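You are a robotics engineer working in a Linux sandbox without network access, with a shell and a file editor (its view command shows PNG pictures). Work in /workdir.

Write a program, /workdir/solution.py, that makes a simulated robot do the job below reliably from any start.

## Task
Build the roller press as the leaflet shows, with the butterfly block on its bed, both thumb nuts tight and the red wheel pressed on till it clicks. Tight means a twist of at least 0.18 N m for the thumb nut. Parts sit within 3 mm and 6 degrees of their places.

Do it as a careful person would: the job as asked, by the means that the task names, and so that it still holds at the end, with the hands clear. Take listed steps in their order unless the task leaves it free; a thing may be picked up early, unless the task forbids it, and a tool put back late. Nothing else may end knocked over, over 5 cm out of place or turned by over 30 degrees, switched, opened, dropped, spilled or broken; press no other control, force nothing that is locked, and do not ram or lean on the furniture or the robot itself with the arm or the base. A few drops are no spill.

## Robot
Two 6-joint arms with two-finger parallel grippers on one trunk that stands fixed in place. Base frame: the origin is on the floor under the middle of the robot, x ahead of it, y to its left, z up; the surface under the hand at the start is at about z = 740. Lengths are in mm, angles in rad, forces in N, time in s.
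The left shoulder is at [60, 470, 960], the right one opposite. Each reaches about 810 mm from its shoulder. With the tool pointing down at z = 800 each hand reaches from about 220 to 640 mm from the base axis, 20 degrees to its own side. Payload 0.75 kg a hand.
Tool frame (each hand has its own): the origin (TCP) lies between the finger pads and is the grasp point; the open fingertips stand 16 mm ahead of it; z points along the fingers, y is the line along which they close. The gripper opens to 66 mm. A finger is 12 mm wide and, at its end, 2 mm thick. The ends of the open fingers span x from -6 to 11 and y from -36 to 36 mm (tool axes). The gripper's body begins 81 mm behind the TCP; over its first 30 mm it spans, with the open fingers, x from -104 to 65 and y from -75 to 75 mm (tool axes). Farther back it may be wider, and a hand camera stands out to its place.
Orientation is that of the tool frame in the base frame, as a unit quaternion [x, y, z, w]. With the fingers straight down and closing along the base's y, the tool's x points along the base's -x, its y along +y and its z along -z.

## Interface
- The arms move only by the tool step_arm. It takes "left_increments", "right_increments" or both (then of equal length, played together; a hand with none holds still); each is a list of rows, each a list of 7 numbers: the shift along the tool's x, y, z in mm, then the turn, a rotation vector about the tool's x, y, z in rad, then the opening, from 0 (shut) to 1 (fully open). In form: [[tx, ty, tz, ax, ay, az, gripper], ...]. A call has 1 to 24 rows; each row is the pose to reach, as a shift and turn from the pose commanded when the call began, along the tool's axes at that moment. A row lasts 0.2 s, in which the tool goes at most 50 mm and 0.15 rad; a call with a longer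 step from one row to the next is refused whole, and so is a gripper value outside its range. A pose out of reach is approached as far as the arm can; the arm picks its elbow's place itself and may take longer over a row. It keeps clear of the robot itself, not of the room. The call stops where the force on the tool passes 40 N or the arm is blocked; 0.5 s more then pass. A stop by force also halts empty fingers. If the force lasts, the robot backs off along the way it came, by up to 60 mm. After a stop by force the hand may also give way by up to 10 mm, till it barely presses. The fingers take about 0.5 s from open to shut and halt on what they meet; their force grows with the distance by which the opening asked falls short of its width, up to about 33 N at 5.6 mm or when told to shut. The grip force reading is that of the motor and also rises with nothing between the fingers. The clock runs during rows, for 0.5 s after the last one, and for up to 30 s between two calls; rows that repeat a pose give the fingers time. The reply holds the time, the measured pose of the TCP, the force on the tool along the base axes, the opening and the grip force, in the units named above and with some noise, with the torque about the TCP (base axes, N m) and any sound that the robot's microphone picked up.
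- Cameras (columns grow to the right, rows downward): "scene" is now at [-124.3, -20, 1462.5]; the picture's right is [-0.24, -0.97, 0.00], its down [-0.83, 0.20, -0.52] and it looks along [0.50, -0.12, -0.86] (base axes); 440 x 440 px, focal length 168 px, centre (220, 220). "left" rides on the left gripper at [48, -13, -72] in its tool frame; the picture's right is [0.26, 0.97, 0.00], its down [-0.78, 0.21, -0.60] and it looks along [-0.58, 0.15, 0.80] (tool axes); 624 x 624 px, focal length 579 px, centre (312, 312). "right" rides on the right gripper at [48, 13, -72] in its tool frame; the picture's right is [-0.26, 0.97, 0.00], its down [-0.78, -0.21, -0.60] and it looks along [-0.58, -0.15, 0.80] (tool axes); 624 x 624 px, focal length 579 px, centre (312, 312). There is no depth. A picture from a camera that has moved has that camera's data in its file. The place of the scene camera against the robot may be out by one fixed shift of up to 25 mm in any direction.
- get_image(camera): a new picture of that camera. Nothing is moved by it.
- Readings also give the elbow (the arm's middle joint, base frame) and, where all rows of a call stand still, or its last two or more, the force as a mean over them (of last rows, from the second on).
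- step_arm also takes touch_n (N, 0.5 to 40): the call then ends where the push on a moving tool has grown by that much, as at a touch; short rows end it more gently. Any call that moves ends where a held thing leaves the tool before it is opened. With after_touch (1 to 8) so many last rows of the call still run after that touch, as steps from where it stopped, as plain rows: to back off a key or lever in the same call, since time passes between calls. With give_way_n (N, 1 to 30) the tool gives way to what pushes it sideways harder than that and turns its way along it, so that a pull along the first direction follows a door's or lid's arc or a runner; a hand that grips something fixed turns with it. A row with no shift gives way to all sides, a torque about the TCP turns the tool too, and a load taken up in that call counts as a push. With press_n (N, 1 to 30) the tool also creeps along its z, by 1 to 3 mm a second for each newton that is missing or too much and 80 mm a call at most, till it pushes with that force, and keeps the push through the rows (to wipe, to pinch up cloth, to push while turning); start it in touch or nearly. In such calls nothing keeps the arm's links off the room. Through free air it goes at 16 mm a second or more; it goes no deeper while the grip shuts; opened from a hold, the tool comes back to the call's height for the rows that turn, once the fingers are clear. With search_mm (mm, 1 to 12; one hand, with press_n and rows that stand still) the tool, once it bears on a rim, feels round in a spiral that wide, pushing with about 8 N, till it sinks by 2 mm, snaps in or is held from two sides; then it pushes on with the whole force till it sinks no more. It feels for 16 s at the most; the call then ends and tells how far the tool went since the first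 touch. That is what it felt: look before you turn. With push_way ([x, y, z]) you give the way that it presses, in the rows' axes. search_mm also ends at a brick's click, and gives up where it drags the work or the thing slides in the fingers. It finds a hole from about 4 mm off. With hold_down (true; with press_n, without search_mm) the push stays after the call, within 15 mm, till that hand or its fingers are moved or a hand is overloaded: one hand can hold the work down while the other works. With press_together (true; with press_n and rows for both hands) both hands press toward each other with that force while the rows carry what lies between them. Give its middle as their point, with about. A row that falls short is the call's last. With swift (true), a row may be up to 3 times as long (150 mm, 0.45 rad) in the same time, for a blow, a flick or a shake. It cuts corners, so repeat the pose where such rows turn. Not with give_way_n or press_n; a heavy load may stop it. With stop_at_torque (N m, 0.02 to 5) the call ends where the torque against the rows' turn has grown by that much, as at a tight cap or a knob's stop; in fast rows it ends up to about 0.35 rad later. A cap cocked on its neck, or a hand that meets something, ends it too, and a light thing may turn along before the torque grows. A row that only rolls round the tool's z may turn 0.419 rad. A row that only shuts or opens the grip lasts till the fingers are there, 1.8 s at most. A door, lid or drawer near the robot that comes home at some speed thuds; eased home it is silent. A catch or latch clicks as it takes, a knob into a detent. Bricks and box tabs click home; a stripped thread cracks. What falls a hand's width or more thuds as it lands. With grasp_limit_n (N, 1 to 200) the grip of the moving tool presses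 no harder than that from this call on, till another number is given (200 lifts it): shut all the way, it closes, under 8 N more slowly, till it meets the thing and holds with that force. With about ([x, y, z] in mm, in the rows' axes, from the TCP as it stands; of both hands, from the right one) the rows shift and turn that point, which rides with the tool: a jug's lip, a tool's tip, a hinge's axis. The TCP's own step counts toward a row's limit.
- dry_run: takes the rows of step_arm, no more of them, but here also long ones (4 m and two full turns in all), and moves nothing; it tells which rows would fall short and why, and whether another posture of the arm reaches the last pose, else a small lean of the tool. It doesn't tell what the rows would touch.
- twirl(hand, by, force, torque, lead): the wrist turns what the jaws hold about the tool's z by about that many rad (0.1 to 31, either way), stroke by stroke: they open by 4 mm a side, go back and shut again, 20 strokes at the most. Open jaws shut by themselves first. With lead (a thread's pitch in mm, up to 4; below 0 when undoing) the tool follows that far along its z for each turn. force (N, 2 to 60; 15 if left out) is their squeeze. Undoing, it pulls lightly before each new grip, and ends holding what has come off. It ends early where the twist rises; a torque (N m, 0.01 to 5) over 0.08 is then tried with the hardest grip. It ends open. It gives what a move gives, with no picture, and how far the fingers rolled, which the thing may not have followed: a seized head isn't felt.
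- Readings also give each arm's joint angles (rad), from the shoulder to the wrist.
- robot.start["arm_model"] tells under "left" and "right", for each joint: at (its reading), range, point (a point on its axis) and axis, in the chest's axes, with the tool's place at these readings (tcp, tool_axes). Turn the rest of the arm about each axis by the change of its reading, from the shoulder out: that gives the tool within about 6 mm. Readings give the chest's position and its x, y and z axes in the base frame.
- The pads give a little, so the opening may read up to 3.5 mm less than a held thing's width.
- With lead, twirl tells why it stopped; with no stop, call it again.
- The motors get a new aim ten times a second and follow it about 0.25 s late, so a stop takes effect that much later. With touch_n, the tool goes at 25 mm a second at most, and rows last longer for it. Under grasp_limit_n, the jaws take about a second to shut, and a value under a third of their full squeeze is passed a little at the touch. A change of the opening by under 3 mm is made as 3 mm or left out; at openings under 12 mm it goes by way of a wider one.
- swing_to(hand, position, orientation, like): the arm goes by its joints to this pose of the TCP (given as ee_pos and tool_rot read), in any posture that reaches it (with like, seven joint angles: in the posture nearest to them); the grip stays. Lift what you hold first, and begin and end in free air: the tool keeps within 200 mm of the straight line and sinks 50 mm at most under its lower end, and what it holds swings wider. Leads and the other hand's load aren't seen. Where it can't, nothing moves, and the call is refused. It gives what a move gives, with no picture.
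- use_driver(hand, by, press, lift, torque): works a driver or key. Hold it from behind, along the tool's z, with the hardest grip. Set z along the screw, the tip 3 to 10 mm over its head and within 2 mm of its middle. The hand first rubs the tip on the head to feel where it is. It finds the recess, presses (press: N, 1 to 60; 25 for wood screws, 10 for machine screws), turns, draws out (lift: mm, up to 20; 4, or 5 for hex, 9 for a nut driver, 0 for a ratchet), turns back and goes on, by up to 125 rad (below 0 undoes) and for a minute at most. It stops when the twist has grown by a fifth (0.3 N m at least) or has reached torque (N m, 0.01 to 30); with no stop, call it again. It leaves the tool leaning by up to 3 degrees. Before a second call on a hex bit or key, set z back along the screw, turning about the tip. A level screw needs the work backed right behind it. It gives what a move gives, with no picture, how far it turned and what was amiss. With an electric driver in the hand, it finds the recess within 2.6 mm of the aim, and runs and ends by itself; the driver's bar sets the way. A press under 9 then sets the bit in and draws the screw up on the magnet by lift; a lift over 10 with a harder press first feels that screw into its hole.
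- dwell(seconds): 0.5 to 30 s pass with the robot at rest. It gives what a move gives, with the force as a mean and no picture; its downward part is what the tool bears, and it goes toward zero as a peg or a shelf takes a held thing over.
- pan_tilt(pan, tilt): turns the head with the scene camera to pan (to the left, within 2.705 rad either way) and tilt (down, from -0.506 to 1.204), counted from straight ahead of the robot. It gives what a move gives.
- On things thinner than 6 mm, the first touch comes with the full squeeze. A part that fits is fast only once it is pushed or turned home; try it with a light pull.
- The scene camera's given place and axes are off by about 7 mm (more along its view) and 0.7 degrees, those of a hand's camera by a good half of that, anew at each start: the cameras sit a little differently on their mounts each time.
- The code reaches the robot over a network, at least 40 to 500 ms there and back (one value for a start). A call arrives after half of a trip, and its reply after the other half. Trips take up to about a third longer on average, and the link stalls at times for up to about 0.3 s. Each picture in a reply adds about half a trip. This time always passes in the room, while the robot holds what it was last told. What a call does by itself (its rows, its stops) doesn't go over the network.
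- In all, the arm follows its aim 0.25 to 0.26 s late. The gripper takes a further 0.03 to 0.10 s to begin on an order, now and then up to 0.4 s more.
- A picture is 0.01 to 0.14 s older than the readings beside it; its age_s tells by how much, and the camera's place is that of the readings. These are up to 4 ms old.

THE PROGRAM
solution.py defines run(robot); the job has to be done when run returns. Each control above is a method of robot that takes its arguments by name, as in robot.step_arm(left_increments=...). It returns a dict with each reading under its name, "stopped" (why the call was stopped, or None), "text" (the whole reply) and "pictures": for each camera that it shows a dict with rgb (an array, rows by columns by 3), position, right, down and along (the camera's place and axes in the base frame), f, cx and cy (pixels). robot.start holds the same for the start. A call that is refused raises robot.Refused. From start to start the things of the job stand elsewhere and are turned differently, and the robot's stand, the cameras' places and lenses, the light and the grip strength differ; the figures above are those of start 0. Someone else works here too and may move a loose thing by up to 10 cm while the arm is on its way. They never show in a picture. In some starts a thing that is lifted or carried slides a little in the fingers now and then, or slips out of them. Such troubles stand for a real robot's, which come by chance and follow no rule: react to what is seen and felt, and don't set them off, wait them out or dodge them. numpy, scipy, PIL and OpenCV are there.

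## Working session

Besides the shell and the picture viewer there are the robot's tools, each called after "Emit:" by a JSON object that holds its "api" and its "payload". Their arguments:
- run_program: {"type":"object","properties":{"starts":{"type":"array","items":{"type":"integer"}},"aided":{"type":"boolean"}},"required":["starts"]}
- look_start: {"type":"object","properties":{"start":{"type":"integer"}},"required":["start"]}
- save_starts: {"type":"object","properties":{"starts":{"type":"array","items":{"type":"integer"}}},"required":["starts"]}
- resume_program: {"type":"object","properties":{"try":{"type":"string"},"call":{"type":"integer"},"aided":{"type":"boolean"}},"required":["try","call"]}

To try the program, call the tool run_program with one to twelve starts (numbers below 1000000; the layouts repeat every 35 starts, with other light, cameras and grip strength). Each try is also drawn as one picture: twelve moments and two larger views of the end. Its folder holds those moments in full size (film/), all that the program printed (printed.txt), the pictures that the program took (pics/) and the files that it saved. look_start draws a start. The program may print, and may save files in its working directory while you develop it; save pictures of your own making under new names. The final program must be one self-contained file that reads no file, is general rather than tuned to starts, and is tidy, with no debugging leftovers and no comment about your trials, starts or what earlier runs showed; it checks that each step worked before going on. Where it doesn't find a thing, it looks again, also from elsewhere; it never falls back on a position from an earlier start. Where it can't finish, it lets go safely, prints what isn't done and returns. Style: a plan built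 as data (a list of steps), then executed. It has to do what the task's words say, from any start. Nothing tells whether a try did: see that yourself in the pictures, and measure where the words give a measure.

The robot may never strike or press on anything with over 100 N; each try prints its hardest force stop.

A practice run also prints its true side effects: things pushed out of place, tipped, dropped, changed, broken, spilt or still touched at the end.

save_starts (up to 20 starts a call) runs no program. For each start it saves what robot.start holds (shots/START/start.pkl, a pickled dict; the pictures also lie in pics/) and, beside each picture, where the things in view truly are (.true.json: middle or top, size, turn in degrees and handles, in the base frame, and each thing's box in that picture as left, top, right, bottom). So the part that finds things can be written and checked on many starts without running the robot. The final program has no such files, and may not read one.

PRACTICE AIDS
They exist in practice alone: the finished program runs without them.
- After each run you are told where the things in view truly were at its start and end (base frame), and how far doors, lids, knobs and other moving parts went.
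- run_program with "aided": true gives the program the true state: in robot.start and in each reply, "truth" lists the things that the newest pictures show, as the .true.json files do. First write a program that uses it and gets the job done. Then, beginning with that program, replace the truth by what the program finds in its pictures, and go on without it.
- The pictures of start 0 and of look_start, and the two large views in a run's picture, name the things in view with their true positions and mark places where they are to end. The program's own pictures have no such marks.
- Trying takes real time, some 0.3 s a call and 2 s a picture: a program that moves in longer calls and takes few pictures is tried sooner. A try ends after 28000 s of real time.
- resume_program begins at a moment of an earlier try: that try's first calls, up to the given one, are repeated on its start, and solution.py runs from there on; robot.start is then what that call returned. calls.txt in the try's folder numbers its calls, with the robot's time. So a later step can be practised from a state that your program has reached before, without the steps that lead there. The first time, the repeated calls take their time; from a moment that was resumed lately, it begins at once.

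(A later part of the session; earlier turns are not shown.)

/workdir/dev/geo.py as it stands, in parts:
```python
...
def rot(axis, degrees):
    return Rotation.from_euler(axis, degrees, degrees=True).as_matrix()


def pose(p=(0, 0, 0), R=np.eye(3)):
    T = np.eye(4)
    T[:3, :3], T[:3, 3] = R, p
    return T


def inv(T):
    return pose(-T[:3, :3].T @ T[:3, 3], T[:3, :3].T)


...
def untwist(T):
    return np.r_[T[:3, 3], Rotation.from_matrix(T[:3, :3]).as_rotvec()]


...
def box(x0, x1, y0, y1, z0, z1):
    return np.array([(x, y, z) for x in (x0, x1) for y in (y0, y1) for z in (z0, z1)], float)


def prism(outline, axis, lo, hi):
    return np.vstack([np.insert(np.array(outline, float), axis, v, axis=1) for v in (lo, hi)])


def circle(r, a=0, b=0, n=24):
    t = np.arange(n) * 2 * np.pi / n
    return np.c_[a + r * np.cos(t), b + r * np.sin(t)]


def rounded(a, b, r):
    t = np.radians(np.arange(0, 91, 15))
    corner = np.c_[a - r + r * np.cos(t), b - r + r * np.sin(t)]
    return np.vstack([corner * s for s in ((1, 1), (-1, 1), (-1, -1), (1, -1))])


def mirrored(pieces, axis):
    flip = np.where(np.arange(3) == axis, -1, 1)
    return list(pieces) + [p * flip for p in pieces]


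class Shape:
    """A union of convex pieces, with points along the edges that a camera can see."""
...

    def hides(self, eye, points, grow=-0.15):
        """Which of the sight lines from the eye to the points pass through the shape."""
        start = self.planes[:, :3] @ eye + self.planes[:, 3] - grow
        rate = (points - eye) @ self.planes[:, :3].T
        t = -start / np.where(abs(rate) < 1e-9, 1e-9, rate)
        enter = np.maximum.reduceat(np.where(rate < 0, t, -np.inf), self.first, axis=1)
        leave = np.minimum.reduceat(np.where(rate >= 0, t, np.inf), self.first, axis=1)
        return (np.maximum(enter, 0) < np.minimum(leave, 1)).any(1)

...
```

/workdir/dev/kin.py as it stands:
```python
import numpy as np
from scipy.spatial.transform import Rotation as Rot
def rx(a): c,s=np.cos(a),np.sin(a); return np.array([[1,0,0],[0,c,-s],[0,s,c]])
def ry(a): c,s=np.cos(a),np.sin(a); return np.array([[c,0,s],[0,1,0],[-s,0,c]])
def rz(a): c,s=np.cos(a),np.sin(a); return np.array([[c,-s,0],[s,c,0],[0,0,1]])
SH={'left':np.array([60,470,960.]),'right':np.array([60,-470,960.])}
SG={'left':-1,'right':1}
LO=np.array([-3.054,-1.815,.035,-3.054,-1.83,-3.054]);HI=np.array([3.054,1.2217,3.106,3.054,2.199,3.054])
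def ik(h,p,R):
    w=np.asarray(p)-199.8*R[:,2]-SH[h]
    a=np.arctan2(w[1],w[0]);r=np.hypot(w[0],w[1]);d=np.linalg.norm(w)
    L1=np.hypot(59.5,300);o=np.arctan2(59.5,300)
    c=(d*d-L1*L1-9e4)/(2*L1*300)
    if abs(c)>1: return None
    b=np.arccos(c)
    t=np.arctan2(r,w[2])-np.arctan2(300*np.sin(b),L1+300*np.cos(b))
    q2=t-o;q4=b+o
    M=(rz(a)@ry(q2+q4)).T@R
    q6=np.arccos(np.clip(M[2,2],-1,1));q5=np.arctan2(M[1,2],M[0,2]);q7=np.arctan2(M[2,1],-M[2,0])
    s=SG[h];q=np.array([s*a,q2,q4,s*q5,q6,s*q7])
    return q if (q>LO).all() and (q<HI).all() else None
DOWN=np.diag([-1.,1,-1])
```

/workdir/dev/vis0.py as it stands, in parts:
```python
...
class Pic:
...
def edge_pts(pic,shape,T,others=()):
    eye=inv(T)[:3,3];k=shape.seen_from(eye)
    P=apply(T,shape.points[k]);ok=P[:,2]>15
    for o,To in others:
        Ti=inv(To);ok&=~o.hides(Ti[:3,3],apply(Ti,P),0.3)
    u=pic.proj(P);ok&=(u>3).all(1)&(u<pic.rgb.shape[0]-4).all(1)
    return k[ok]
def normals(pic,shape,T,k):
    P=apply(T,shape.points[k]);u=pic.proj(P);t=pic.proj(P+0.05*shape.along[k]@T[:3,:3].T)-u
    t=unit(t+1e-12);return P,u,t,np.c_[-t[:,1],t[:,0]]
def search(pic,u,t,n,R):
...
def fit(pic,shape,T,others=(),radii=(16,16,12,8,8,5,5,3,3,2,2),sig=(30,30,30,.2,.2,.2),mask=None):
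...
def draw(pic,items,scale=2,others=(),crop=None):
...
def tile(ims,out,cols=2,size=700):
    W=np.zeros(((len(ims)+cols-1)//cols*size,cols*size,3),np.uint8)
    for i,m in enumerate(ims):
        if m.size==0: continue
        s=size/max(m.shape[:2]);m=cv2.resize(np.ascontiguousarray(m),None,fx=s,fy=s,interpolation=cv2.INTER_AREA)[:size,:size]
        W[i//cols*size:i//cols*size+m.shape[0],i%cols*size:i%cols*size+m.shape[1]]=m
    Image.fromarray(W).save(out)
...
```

View /tmp/a.png

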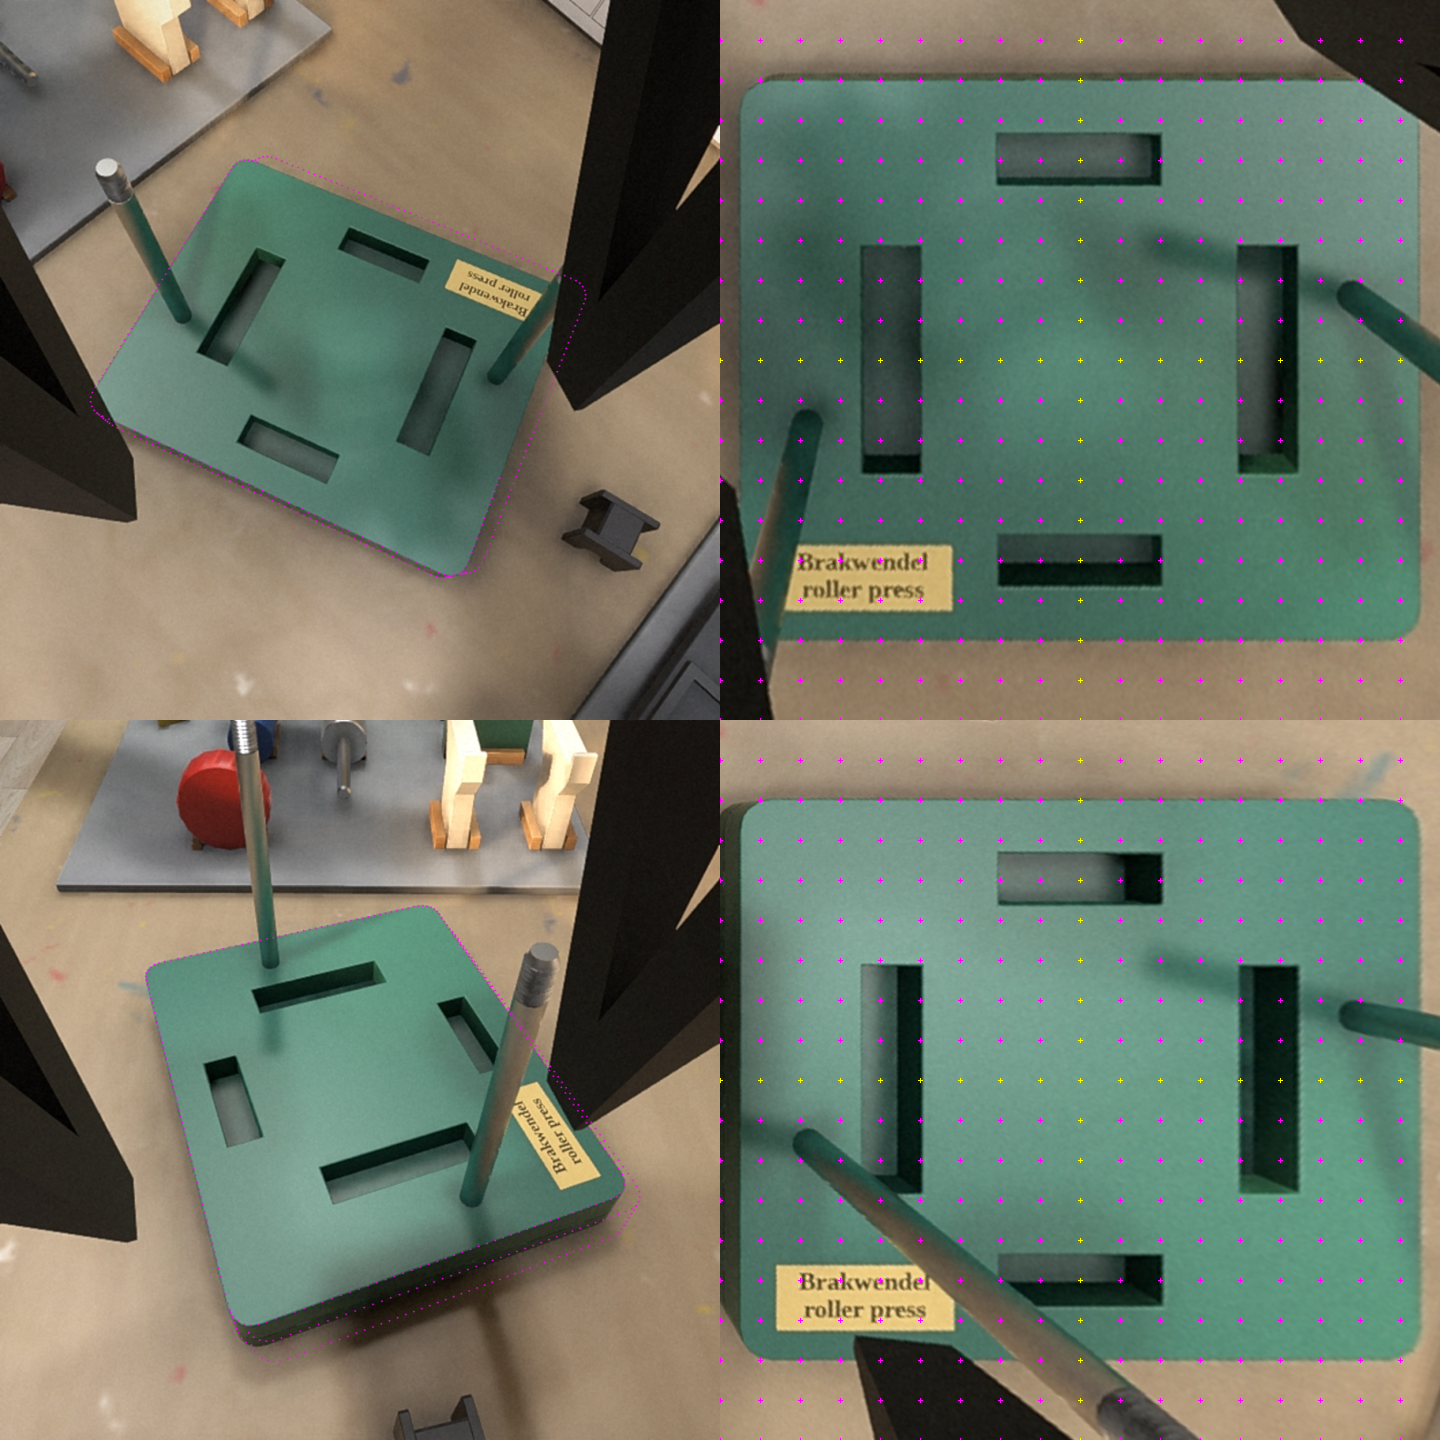

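```bash
cd /workdir; cat >> dev/vis0.py <<'E'
def orient_maps(pic,blur=1.5):
    key=('om',blur)
    if not hasattr(pic,'cache'): pic.cache={}
    if key not in pic.cache:
        gx=cv2.Sobel(pic.img,cv2.CV_32F,1,0)/8;gy=cv2.Sobel(pic.img,cv2.CV_32F,0,1)/8
        out=[]
        tot=np.sqrt((gx*gx+gy*gy).sum(2))
        for a in np.arange(8)*np.pi/8:
            g=np.linalg.norm(gx*np.cos(a)+gy*np.sin(a),axis=2)
            out.append(cv2.GaussianBlur(((g/(tot+1e-3))**4*tot/(tot+5)).astype(np.float32),(0,0),blur))
        pic.cache[key]=np.array(out)
    return pic.cache[key]
def slide(pic,shape,T,R=50,others=()):
    k=edge_pts(pic,shape,T,others);P,u,t,n=normals(pic,shape,T,k)
    M=np.pad(orient_maps(pic),((0,0),(R,R),(R,R)))
    b=np.round(np.arctan2(n[:,1],n[:,0])/(np.pi/8)).astype(int)%8;ui=u.round().astype(int)
    S=sum(M[bb,y:y+2*R+1,x:x+2*R+1] for bb,(x,y) in zip(b,ui))/len(k)
    y,x=np.unravel_index(S.argmax(),S.shape);T=T.copy();T[:2,3]+=np.array([x-R,y-R])*T[2,3]/pic.f
    return T,S.max()
def dark(p): return cv2.dilate((p.rgb.max(2)<45).astype(np.uint8),np.ones((7,7)))>0
from scipy.spatial import cKDTree
def fit_dims(build,par,free,views,iters=4,radii=(4,3,2),psig=2.):
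    par=dict(par);p0=dict(par)
    for it in range(iters):
        sh=build(**par);per=[build(**{**par,f:par[f]+.1}) for f in free]
        D=[]
        for s2 in per:
            M=lambda s:np.c_[s.points,3*(s.along[:,:,None]*s.along[:,None]).reshape(-1,9)]
            j=cKDTree(M(s2)).query(M(sh))[1];d=s2.points[j]-sh.points;a=s2.along[j]
            d-=a*(d*a).sum(1)[:,None];d[np.linalg.norm(d,axis=1)>.25]=0;D.append(d/.1)
        D=np.array(D);H=np.eye(len(free))/psig**2;b=H@np.array([p0[f]-par[f] for f in free]);st=[]
        for v in views:
            pic=v['pic'];T,i=fit(pic,sh,v['T'],v.get('others',()),radii=radii,mask=v.get('mask'),sig=v.get('sig',(30,30,30,.2,.2,.2)));v['T']=T
            k=i['k'];P,u,t,n=normals(pic,sh,T,k);off,s=search(pic,u,t,n,5 if it<iters//2 else 2.5)
            g=pic.f/P[:,2:]*np.c_[n,-(n*P[:,:2]).sum(1)/P[:,2]]@T[:3,:3]
            J=np.c_[g,np.cross(sh.points[k],g)];K=(D[:,k]*g).sum(2).T
            w=s**2/(s**2+16)/(1+(off/(2.5 if it<iters//2 else .8))**2)/.5**2
            A=np.linalg.inv((J.T*w)@J+np.diag(1/np.array(v.get('sig',(30,30,30,.2,.2,.2)))**2));C=(K.T*w)@J
            H+=(K.T*w)@K-C@A@C.T;b+=(K.T*w)@off-C@A@(J.T*w)@off;st.append((round(i['inl'],2),round(i['rms'],2)))
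        x=np.linalg.solve(H,b)
        for f,d in zip(free,x): par[f]+=d
    sd=np.sqrt(np.diag(np.linalg.inv(H)))
    print([(float(a),float(b)) for a,b in st]);print({f:f'{par[f]:.2f}+-{s:.2f}' for f,s in zip(free,sd)})
    return par
E
cat > dev/parts0.py <<'E'
from geo import *
def rect(x0,x1,y0,y1,z): return np.array([(x0,y0,z),(x1,y0,z),(x1,y1,z),(x0,y1,z)],float)
def base(h=20,fl=8,cx0=39.5,cx1=54.5,cy=28.5,rx=20.5,ry0=43.5,ry1=56.5,px=68,py=16,pr=4,top=129,cr=8,ch=2.5,tr=2.8,lx0=-76,lx1=-32,ly0=-62.5,ly1=-46.3):
    o=rounded(85,70,cr);end=np.vstack([o[o[:,0]>0],[(cx1,70),(cx1,-70)]])
    ps=mirrored([prism(end,2,0,h)]+mirrored([box(rx,cx1,cy,70,0,h)],1),0)+mirrored([box(-rx,rx,ry1,70,0,h),box(-rx,rx,cy,ry0,0,h)],1)+[box(-cx0,cx0,-cy,cy,0,h),box(-cx1,cx1,-70,70,0,fl)]
    for s in (1,-1):
        ps.append(np.vstack([prism(circle(pr,s*px,s*py,16),2,h,top-ch),prism(circle(tr,s*px,s*py,16),2,top-ch,top)]))
    return Shape(ps,[(rect(lx0,lx1,ly0,ly1,h),(0,0,1))],3)
def cheek(t=7,w=28,s=9,b=30,c=1.5,cz=2,f=1.5,H=100):
    return Shape(mirrored([prism([(s,b),(w,b),(w,H),(s+c,H),(s,H-cz)],0,-t,t)],1)+[box(-t,t,-w,w,0,b)])
def rest(t=6,l=20,z1=33,z2=45,top=53,e=29,w=34,H=61,c=2):
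    return Shape([box(-l,l,-t,t,0,z1),prism([(-l,z1),(l,z1),(w,z2),(w,top),(-w,top),(-w,z2)],1,-t,t)]+mirrored([prism([(e,top),(w,top),(w,H),(e+c,H),(e,H-c)],1,-t,t)],0))
def bearing(H=20,w=13,t=10.5,g=7.5,b=8.5,n0=2,z0=11,n1=4.6,z1=14,n2=6.5,flip=False,step=1.5):
    notch=[(n0,z0),(n1,z1),(n2,H)]
    half=lambda W:[[(0,0),(W,0),(W,z0),(0,z0)],[(n0,z0),(W,z0),(W,z1),(n1,z1)],[(n1,z1),(W,z1),(W,H),(n2,H)]]
    ps=[prism(o,0,-t,t) for o in half(b)]+mirrored([box(g,t,b,w,0,H)],0)
    ps=mirrored(ps,1)
    if flip: ps=[p*[1,1,-1]+[0,0,H] for p in ps]
    return Shape(ps,step=step)
def presser(H=26,w=13,t=10.5,g=7.5,b=8.5,n0=2,z0=19,n1=4.3,z1=21.5,n2=5.5): return bearing(H,w,t,g,b,n0,z0,n1,z1,n2,True)
def roller(R=15,d=32,r=4,a=60,b=60):
    return Shape([prism(circle(R,n=32),0,-d,d),prism(circle(r,n=16),0,-a,b)])
def wheel(R=24.5,t=9,r=4.3):
    return Shape([prism(circle(R,n=32),0,-t,t)],[(np.insert(circle(r,n=12),0,-t,axis=1),(-1,0,0))])
def nut(R=12.5,H=15,r=10.5,c=1.5): return Shape([np.vstack([prism(circle(R),2,0,H-c),prism(circle(r),2,1,H)])],step=1.5)
def bridge(cr=5,r=4.7,px=68,py=16):
    return Shape([prism(rounded(82,25,cr),2,0,10)],[(np.insert(circle(r,s*px,s*py,12),2,10,axis=1),(0,0,1)) for s in (1,-1)],2.5)
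def bed(h=8,H=12,ox=26,ix=22,y0=-85,y1=-81,y2=-43,y3=-39):
    return Shape([box(-28,28,-85,85,0,h),box(-ox,ox,y0,y1,h,H),box(-ox,ox,y2,y3,h,H)]+mirrored([box(ix,ox,y1,y2,h,H)],0),step=2.5)
def block(h=12,a=21,b=18): return Shape([box(-a,a,-b,b,0,h)])
E
cat > /tmp/t1.py <<'E'
import sys;sys.path.insert(0,'/workdir/dev')
from vis0 import *
import parts0 as P,inspect
B=pose((412,-84,740),rot('z',110));sh=P.base();V=[]
for n in ('024_right','027_right','031_right','048_left'):
    p=Pic(f'runs/006_start1/pics/{n}.png');T0=inv(p.T)@B
    T,_=slide(p,sh,T0);T,i=fit(p,sh,T);V.append(dict(pic=p,T=T,T0=T0))
par={k:v.default for k,v in inspect.signature(P.base).parameters.items()}
par=fit_dims(P.base,par,list(par),V,6)
for v in V: print(untwist(inv(v['T0'])@v['T'])*[1,1,1,57,57,57])
E
time python3 /tmp/t1.py
cat dev/kin.py > solution.py; cat >> solution.py <<'E'
CAM={'left':(np.array([48,-13,-72.7]),np.array([[.256,.967,0],[-.776,.205,-.596],[-.576,.153,.803]]).T),
     'right':(np.array([48,13,-72.7]),np.array([[-.256,.967,0],[-.776,-.205,-.596],[-.576,-.153,.803]]).T)}
import pickle
def view(h,target,dist,az,el,roll=0):
    a=np.array([np.cos(np.radians(az))*np.cos(np.radians(el)),np.sin(np.radians(az))*np.cos(np.radians(el)),-np.sin(np.radians(el))])
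    r=np.array([-np.sin(np.radians(az)),np.cos(np.radians(az)),0]);d=np.cross(a,r)
    C=np.c_[r,d,a]@rz(np.radians(roll))
    R=Rot.from_matrix(C@CAM[h][1].T).as_matrix()
    return np.array(target)-dist*a-R@CAM[h][0],R
def run(robot):
    log=[]
    def go(h,target,dist,az,el,pic=True):
        p,R=view(h,target,dist,az,el)
        q=ik(h,p,R)
        if q is None: print('no ik',h,target,dist,az,el);return
        try:
            r=robot.swing_to(hand=h,position=list(p),orientation=list(Rot.from_matrix(R).as_quat()),like=list(np.insert(q,2,0)))
        except robot.Refused as e:
            print('refused',e); return
        r=robot.dwell(seconds=.5)
        if pic: log.append((h,r,robot.get_image(camera=h)['pictures'][h]))
    go('left',(400,300,750),350,-15,70,False)
    for a in [((447,-340,760),220,0,60),((390,-295,760),150,20,65),((390,-295,760),160,70,50),((500,-382,760),200,0,60),((709,-435,750),170,0,50),((709,-435,750),150,-20,42),((435,-220,753),150,70,45),((435,-220,753),150,15,50),((311,-316,753),140,30,50)]: go('right',*a)
    B=(412,-84,770)
    for a in [(300,45,70),(330,45,55),(260,45,45),(260,90,50),(280,0,55),(300,-30,60),(300,120,55),(270,20,35),(350,20,40),(350,70,40),(400,45,50),(280,70,80)]: go('right',B,*a)
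    go('right',(400,-340,750),350,15,70,False)
    for a in [((502,240,800),260,-50,45),((502,240,800),280,-85,40),((407,202,760),250,-20,65),((407,202,760),250,-60,60),((342,96,771),200,-75,50),((500,110,780),250,0,45)]: go('left',*a)
    for a in [(330,-60,50),(350,-45,40),(400,-60,45),(300,-75,45),(400,-90,45),(380,-30,45),(300,-55,35)]: go('left',B,*a)
    pickle.dump(log,open('log.pkl','wb'))
E
```

```text
[(0.88, 0.21), (0.8, 0.19), (0.95, 0.22), (0.88, 0.25)]
{'h': '19.81+-0.04', 'fl': '8.40+-0.09', 'cx0': '39.61+-0.03', 'cx1': '54.70+-0.03', 'cy': '28.47+-0.03', 'rx': '20.49+-0.03', 'ry0': '43.67+-0.03', 'ry1': '56.65+-0.03', 'px': '68.12+-0.02', 'py': '16.06+-0.03', 'pr': '3.91+-0.01', 'top': '127.67+-0.08', 'cr': '7.89+-0.08', 'ch': '3.03+-0.46', 'tr': '3.06+-0.03', 'lx0': '-76.08+-0.09', 'lx1': '-31.76+-0.07', 'ly0': '-62.79+-0.05', 'ly1': '-46.37+-0.05'}
[ 6.68  5.61  1.38  2.31 -1.71  0.86]
[-0.44  0.45  0.23  1.68 -0.4  -0.16]
[ 5.24  3.98  5.43  1.27 -1.39  0.26]
[-2.65  3.94  7.94 -0.45  0.09 -0.67]
real	0m14.567s
user	0m23.571s
sys	0m3.058s
```

Emit:
{"api": "run_program", "payload": {"starts": [1], "aided": true}}

```text
start 1: the program ran to its end; ended at 109 s after 106 calls; force stops 1, the hardest at 54 N; side effects: none; picture: runs/007_start1/film.png
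truly, at the start (base frame, mm): press base middle [412.0, -84.0, 805.0], turned 110.0 degrees; slotted cheek middle [502.0, 270.0, 796.0], turned -90.0 degrees; brass bearing middle [281.0, 256.0, 756.0], turned -54.0 degrees; pressure block middle [435.0, -220.0, 753.0], turned -168.0 degrees; bed rest middle [527.0, 110.0, 777.0], turned -90.0 degrees; slotted cheek middle [502.0, 205.0, 796.0], turned -90.0 degrees; brass bearing middle [307.0, 314.0, 754.0], turned -137.0 degrees; pressure block middle [316.0, -364.0, 759.0], turned -62.0 degrees; bed rest middle [472.0, 110.0, 777.0], turned -90.0 degrees; drive roller middle [407.0, 202.0, 761.0], turned 180.0 degrees; top roller middle [347.0, 220.0, 761.0], turned -179.0 degrees; press bed middle [447.0, -295.0, 759.0], turned -90.0 degrees; butterfly printing block middle [709.0, -435.0, 747.0], turned 161.0 degrees; press bridge middle [447.0, -382.0, 758.0], turned 0.0 degrees; thumb nut middle [311.0, -316.0, 753.0], turned -121.0 degrees; thumb nut middle [303.0, -443.0, 753.0], turned -87.0 degrees
truly, at the end (base frame, mm): press base middle [412.0, -84.0, 805.0], turned 110.0 degrees; brass bearing middle [281.0, 256.0, 756.0], turned -54.0 degrees; pressure block middle [435.0, -220.0, 753.0], turned -168.0 degrees; bed rest middle [527.0, 110.0, 777.0], turned -90.0 degrees; slotted cheek middle [502.0, 205.0, 796.0], turned -90.0 degrees; brass bearing middle [307.0, 314.0, 754.0], turned -137.0 degrees; pressure block middle [316.0, -364.0, 759.0], turned -62.0 degrees; drive roller middle [407.0, 202.0, 761.0], turned 180.0 degrees; top roller middle [347.0, 220.0, 761.0], turned -179.0 degrees; press bed middle [331.0, -297.0, 756.0], turned -70.0 degrees; butterfly printing block middle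 [709.0, -435.0, 747.0], turned 161.0 degrees; press bridge middle [447.0, -382.0, 758.0], turned 0.0 degrees; thumb nut middle [240.0, -338.0, 751.0], turned -90.0 degrees; thumb nut middle [303.0, -443.0, 753.0], turned -87.0 degrees; hand wheel middle [342.0, 96.0, 771.0], turned 167.0 degrees; roller board middle [402.0, 180.0, 747.0], turned -90.0 degrees
```

```bash
cd /workdir; cat > /tmp/t2.py <<'E'
import sys;sys.path.insert(0,'/workdir/dev')
from vis0 import *
import pickle
L=pickle.load(open('runs/007_start1/log.pkl','rb'));print(len(L))
ims=[]
for i,(h,r,p) in enumerate(L):
    m=np.ascontiguousarray(p['rgb'][::-1,::-1]);cv2.putText(m,str(i),(10,60),0,2,(255,255,0),4);ims.append(m)
tile(ims,'/tmp/a.png',7,240)
E
python3 /tmp/t2.py; grep -v "^truly" runs/007_start1/printed.txt | head
```

```text
34
```

View /tmp/a.png

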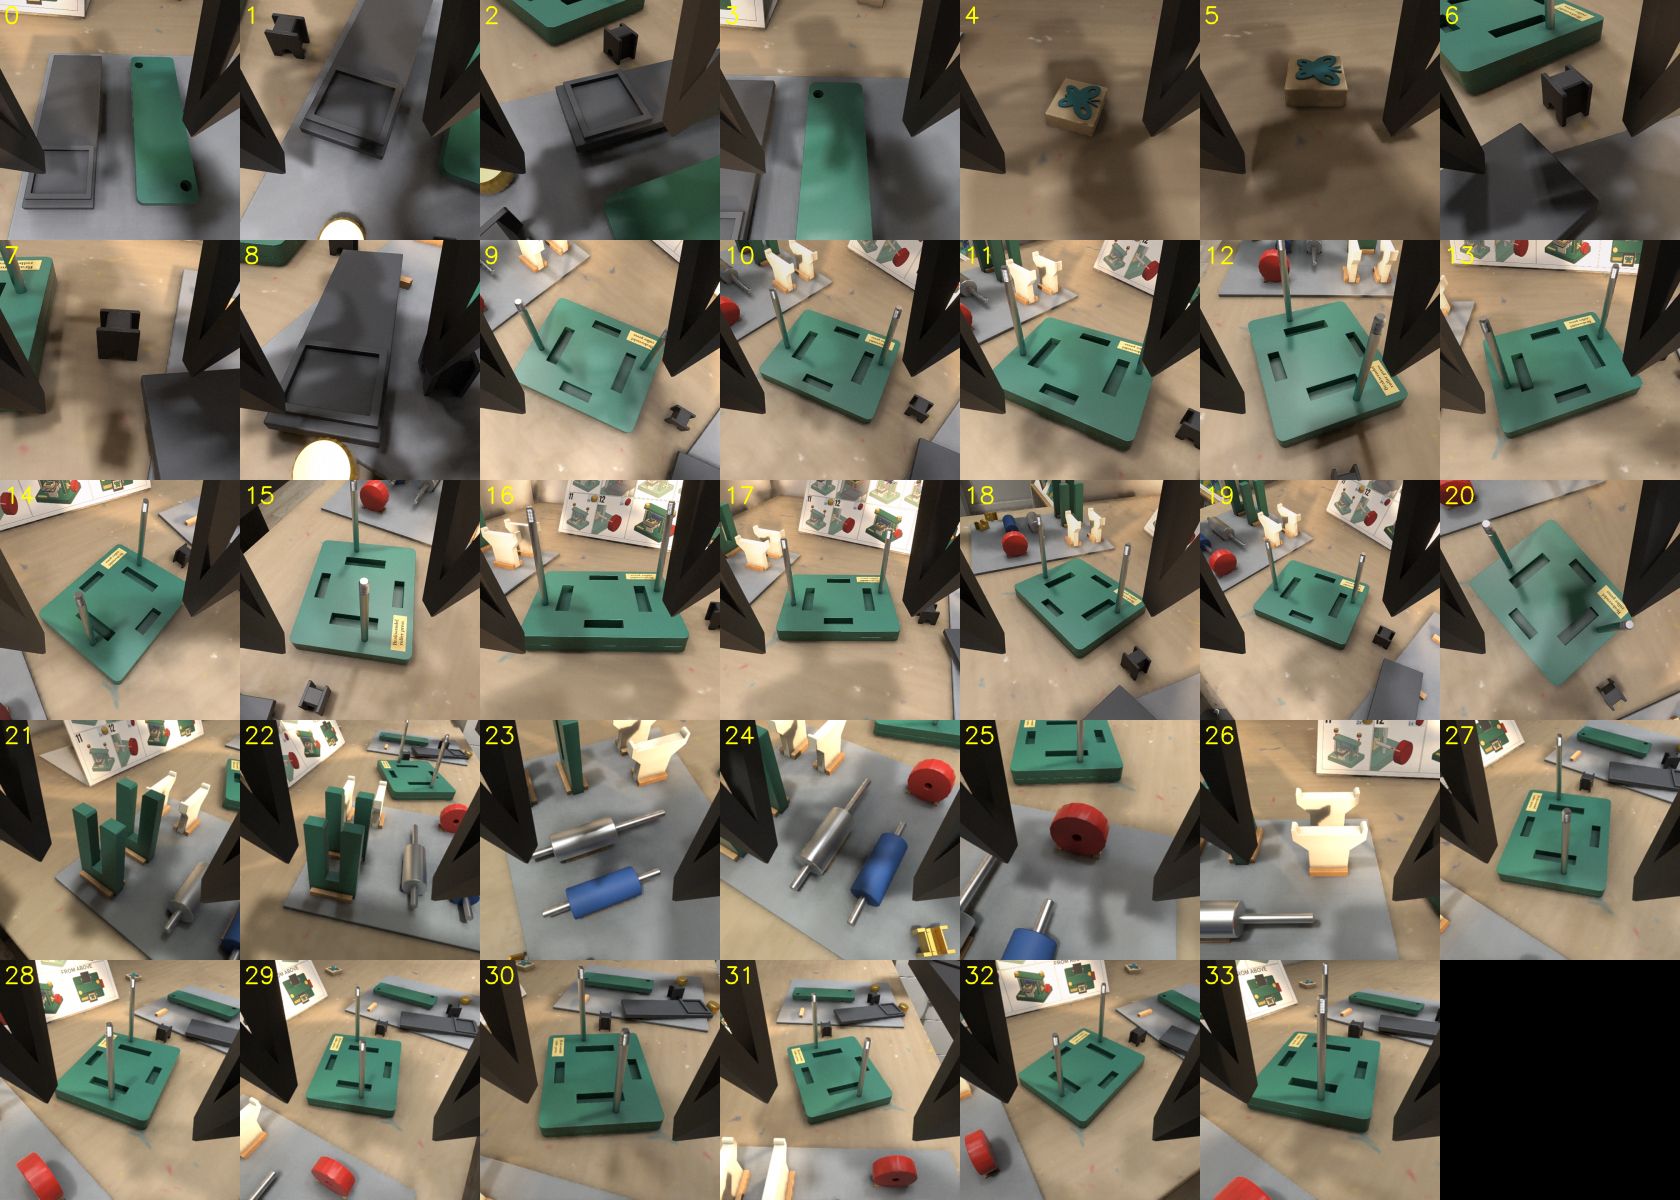

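```bash
cd /workdir; sed -i '1i import os;os.environ["OPENBLAS_NUM_THREADS"]="1"' dev/vis0.py; cat > /tmp/t1.py <<'E'
import sys;sys.path.insert(0,'/workdir/dev')
from vis0 import *
import parts0 as P,inspect,pickle
L=pickle.load(open('runs/007_start1/log.pkl','rb'))
def pic(n): return Pic(d=L[n][2]) if isinstance(n,int) else Pic(f'runs/006_start1/pics/{n}.png')
def W(x,y,z,yaw): return pose((x,y,z),rot('z',yaw))
jobs={
'cheek':(P.cheek,[(21,W(502,270,746,-90)),(22,W(502,270,746,-90)),(21,W(502,205,746,-90))],['s','b','c','cz'],{}),
'rest':(P.rest,[(26,W(472,110,746,-90)),('052_left',W(472,110,746,-90)),(23,W(472,110,746,-90))],['l','z1','z2','top','e','c'],{}),
'bearing':(P.bearing,[('041_left',W(281,256,746,-54)),('045_left',W(281,256,746,-54)),('003_left',W(281,256,746,-54))],['g','b','n0','z0','n1','z1','n2','t'],{}),
'presser':(P.presser,[(6,W(435,-220,740,-168)),(7,W(435,-220,740,-168)),(1,W(435,-220,740,-168)),('038_right',W(316,-364,746,-62)),('024_right',W(435,-220,740,-168))],['g','b','n0','z0','n1','z1','n2','t'],{}),
'drive':(P.roller,[(23,W(407,220,761,-90)),(24,W(407,220,761,-90))],['d','r','a','b'],dict(b=96)),
'top':(P.roller,[(23,W(347,220,761,-90)),(24,W(347,220,761,-90))],['d','r'],{}),
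'wheel':(P.wheel,[(25,W(342,96,771,-103)),('048_left',W(342,96,771,-103)),(24,W(342,96,771,-103))],['R','r'],{}),
'bed':(P.bed,[(0,W(447,-295,753,-90)),(1,W(447,-295,753,-90)),(2,W(447,-295,753,-90)),('038_right',W(447,-295,753,-90))],['h','ox','ix','y0','y1','y2','y3'],dict(ox=25,ix=21.5,y0=-81,y1=-77.5,y2=-40,y3=-36)),
'bridge':(P.bridge,[(0,W(447,-382,753,0)),(3,W(447,-382,753,0))],['cr','r','px','py'],{}),
'block':(P.block,[(4,W(709,-435,740,161)),(5,W(709,-435,740,161))],['h'],{}),
'nut':(P.nut,[('038_right',W(311,-316,746,0)),('034_right',W(311,-316,746,0))],['R','r','c'],{}),
}
ims=[]
for name in sys.argv[1:]:
    b,vs,free,o=jobs[name];par={k:v.default for k,v in inspect.signature(b).parameters.items()};par.update(o);sh=b(**par);V=[]
    for n,B in vs:
        p=pic(n);T0=inv(p.T)@B;T,_=slide(p,sh,T0,45);T,i=fit(p,sh,T,radii=(8,8,5,5,3,3),sig=(10,10,10,.03,.03,.03));V.append(dict(pic=p,T=T,T0=T0,sig=(5,5,5,.02,.02,.02)))
    print(name);par=fit_dims(b,par,free,V,6)
    for v in V[:2]: ims.append(draw(v['pic'],[(b(**par),v['T'])],3,crop=15))
tile(ims,'/tmp/a.png',4,440)
E
time python3 /tmp/t1.py cheek rest bearing presser drive top wheel bed
```

```text
cheek
[(0.88, 0.23), (0.72, 0.25), (0.81, 0.2)]
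{'s': '8.13+-0.02', 'b': '29.92+-0.18', 'c': '1.86+-0.05', 'cz': '2.21+-0.06'}
rest
[(0.75, 0.24), (0.46, 0.31), (0.8, 0.23)]
{'l': '20.48+-0.03', 'z1': '31.17+-0.13', 'z2': '46.78+-0.13', 'top': '54.16+-0.06', 'e': '29.01+-0.04', 'c': '1.61+-0.05'}
bearing
[(0.9, 0.19), (0.83, 0.21), (0.87, 0.25)]
{'g': '7.51+-0.03', 'b': '7.72+-0.02', 'n0': '2.16+-0.02', 'z0': '9.95+-0.07', 'n1': '3.28+-0.39', 'z1': '11.80+-0.89', 'n2': '6.43+-0.02', 't': '10.57+-0.02'}
presser
[(0.81, 0.21), (0.86, 0.2), (0.76, 0.2), (0.93, 0.21), (0.84, 0.17)]
{'g': '7.64+-0.02', 'b': '7.68+-0.02', 'n0': '1.26+-1.53', 'z0': '20.94+-0.16', 'n1': '4.00+-0.19', 'z1': '21.28+-0.31', 'n2': '6.41+-0.07', 't': '10.67+-0.02'}
drive
[(0.78, 0.21), (0.8, 0.19)]
{'d': '32.85+-0.07', 'r': '4.01+-0.02', 'a': '60.38+-0.14', 'b': '96.25+-0.30'}
top
[(0.83, 0.23), (0.84, 0.24)]
{'d': '33.31+-0.03', 'r': '3.49+-0.03'}
wheel
[(0.42, 0.34), (0.38, 0.32), (0.45, 0.34)]
{'R': '25.68+-0.09', 'r': '4.43+-0.06'}
bed
[(0.69, 0.21), (0.72, 0.26), (0.64, 0.25), (0.7, 0.3)]
{'h': '8.17+-0.02', 'ox': '26.02+-0.02', 'ix': '21.94+-0.02', 'y0': '-80.52+-0.03', 'y1': '-76.53+-0.04', 'y2': '-38.97+-0.04', 'y3': '-34.91+-0.05'}
real	0m10.909s
user	0m10.315s
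sys	0m0.620s
```

View /tmp/a.png

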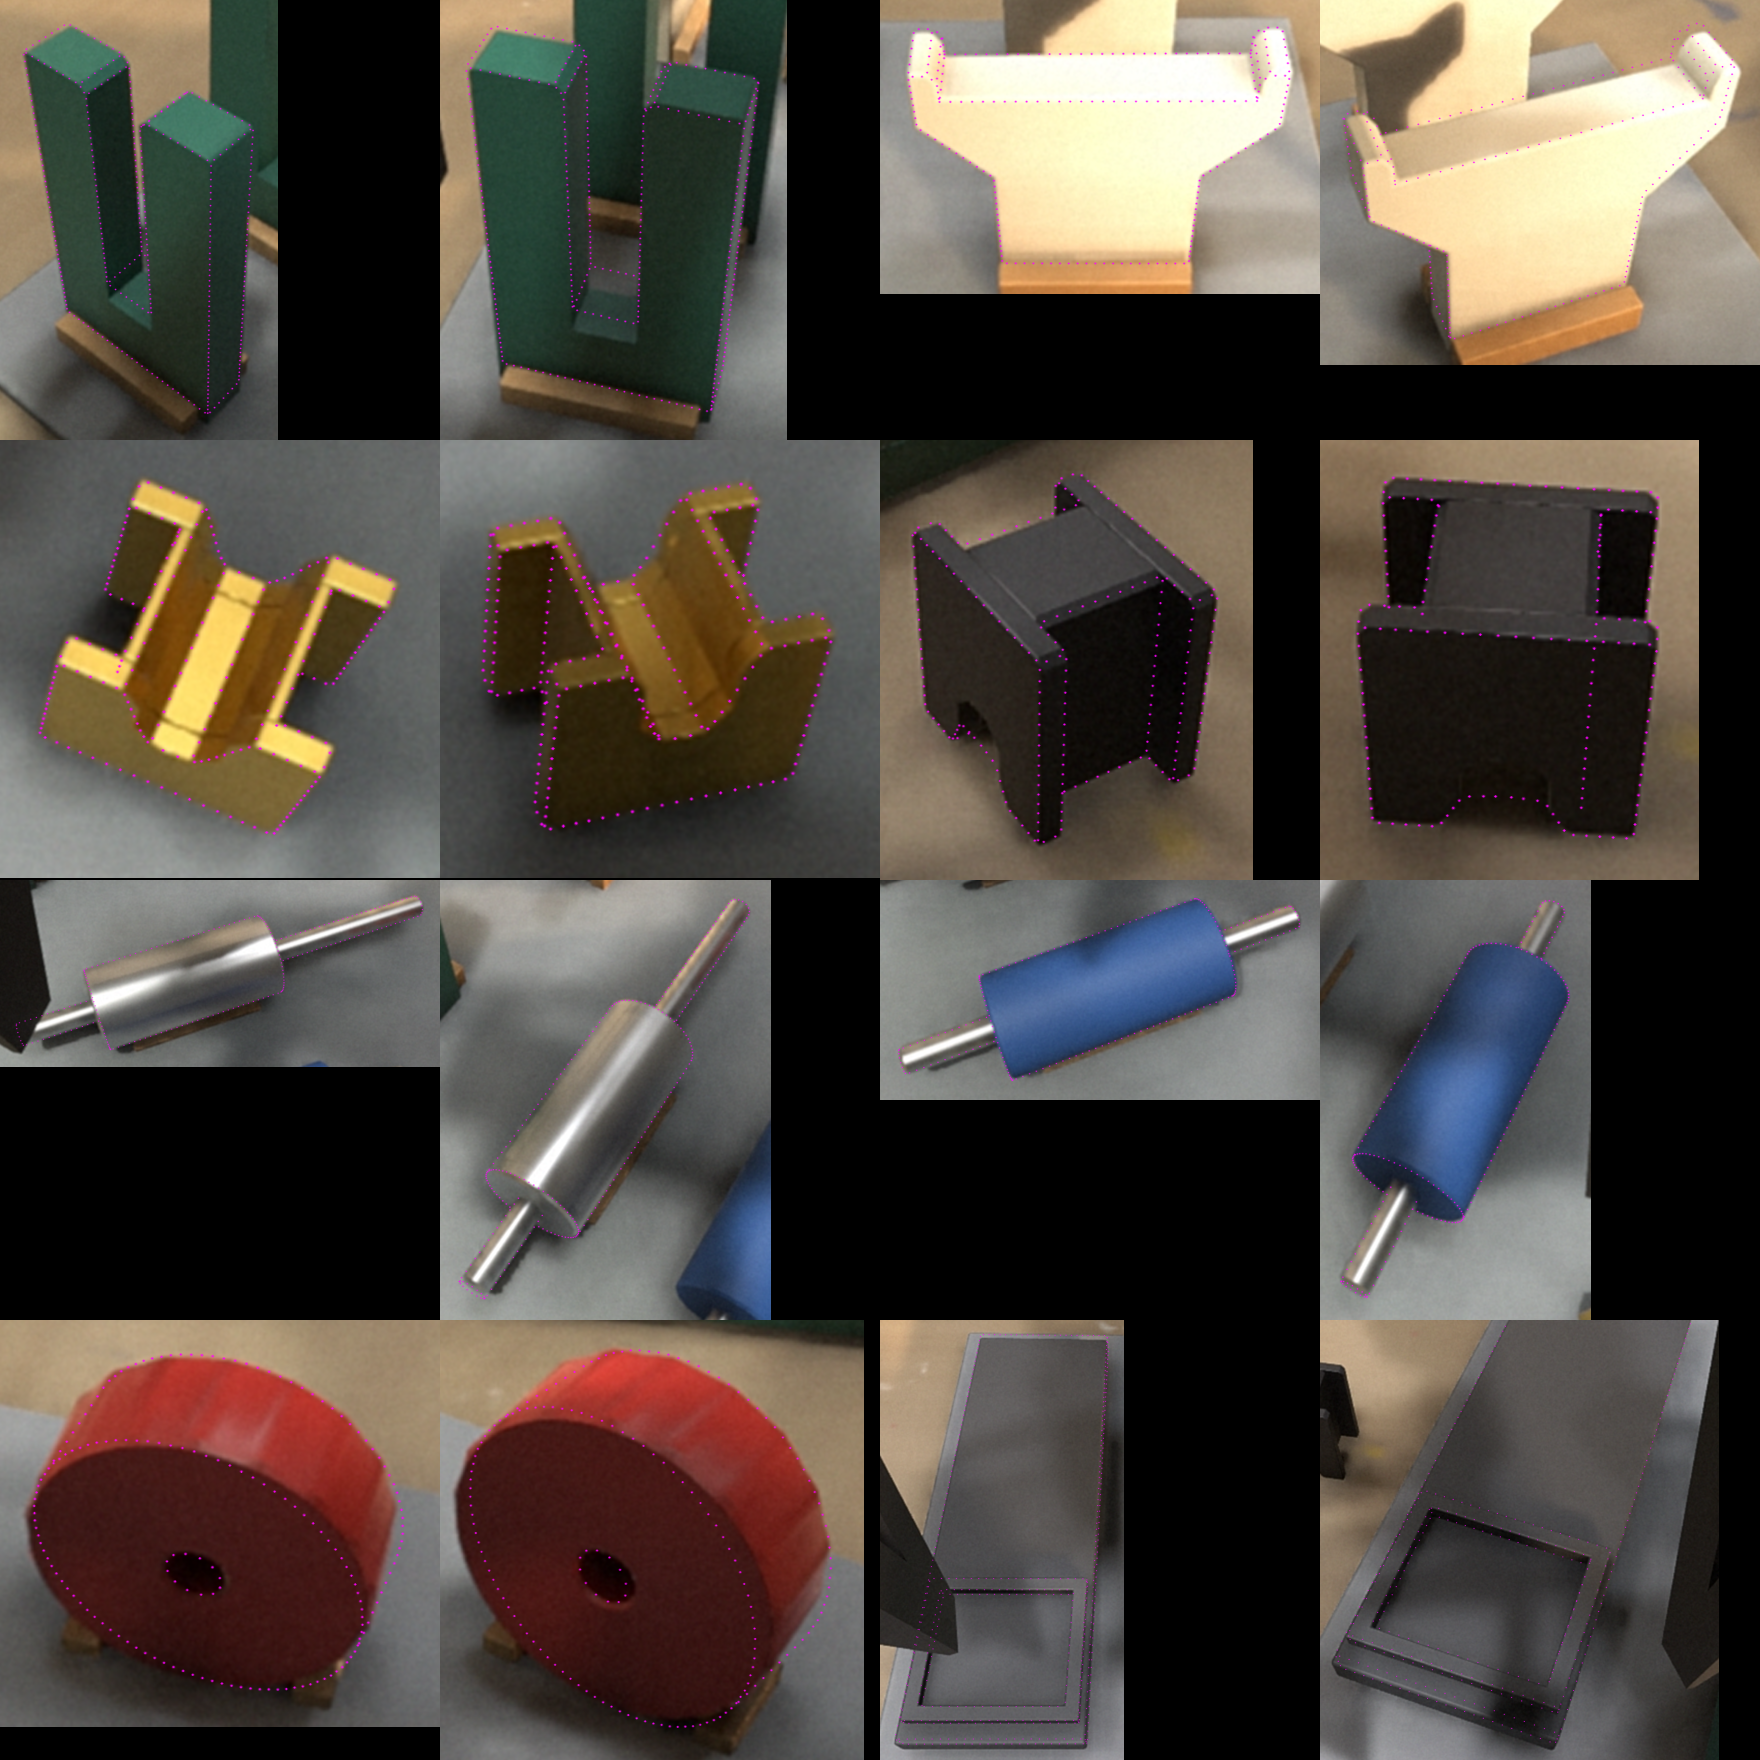

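```bash
cd /workdir; sed -i 's/grow=-0.15/grow=-0.03/' dev/geo.py; python3 - <<'E'
s=open('/tmp/t1.py').read()
s=s.replace("['s','b','c','cz'],{}","['s','b','c','cz'],dict(b=24,s=8,c=2)").replace('-103)','-90)').replace("['l','z1','z2','top','e','c'],{}","['l','z1','z2','top','e','c'],dict(z1=34,z2=46,top=55)")
s=s.replace("p=pic(n);T0=inv(p.T)@B;T,_=slide(p,sh,T0,45);T,i=fit(p,sh,T,radii=(8,8,5,5,3,3),sig=(10,10,10,.03,.03,.03));V.append(dict(pic=p,T=T,T0=T0,sig=(5,5,5,.02,.02,.02)))",
"""p=pic(n);T0=inv(p.T)@B;T,_=slide(p,sh,T0,45)
        O=lambda T:[(Shape([box(-24,24,-12,12,0,9) if name=='rest' else box(-13,13,-26,26,0,9)]),T)] if name in('rest','cheek') else []
        T,i=fit(p,sh,T,O(T),radii=(8,8,5,5,3,3),sig=(10,10,10,.03,.03,.03));V.append(dict(pic=p,T=T,T0=T0,sig=(5,5,5,.02,.02,.02),others=O(T)))""")
s=s.replace("tile(ims,'/tmp/a.png',4,440)","tile(ims,'/tmp/a.png',4,400)")
open('/tmp/t1.py','w').write(s)
E
python3 /tmp/t1.py cheek rest wheel bridge block nut
```

```text
cheek
[(0.94, 0.23), (0.9, 0.21), (0.88, 0.19)]
{'s': '8.18+-0.02', 'b': '25.24+-0.11', 'c': '1.94+-0.05', 'cz': '2.02+-0.06'}
rest
[(0.84, 0.19), (0.82, 0.23), (0.85, 0.22)]
{'l': '20.04+-0.03', 'z1': '33.22+-0.13', 'z2': '48.08+-0.12', 'top': '54.79+-0.05', 'e': '28.92+-0.03', 'c': '1.61+-0.05'}
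wheel
[(0.85, 0.28), (0.54, 0.26), (0.87, 0.25)]
{'R': '25.95+-0.09', 'r': '4.49+-0.05'}
bridge
[(0.72, 0.27), (0.94, 0.22)]
{'cr': '6.62+-0.17', 'r': '4.73+-0.05', 'px': '68.14+-0.09', 'py': '16.03+-0.07'}
block
[(0.96, 0.22), (0.55, 0.22)]
{'h': '12.06+-0.06'}
nut
[(0.77, 0.23), (0.73, 0.22)]
{'R': '12.22+-0.08', 'r': '11.24+-0.08', 'c': '1.91+-0.08'}
```

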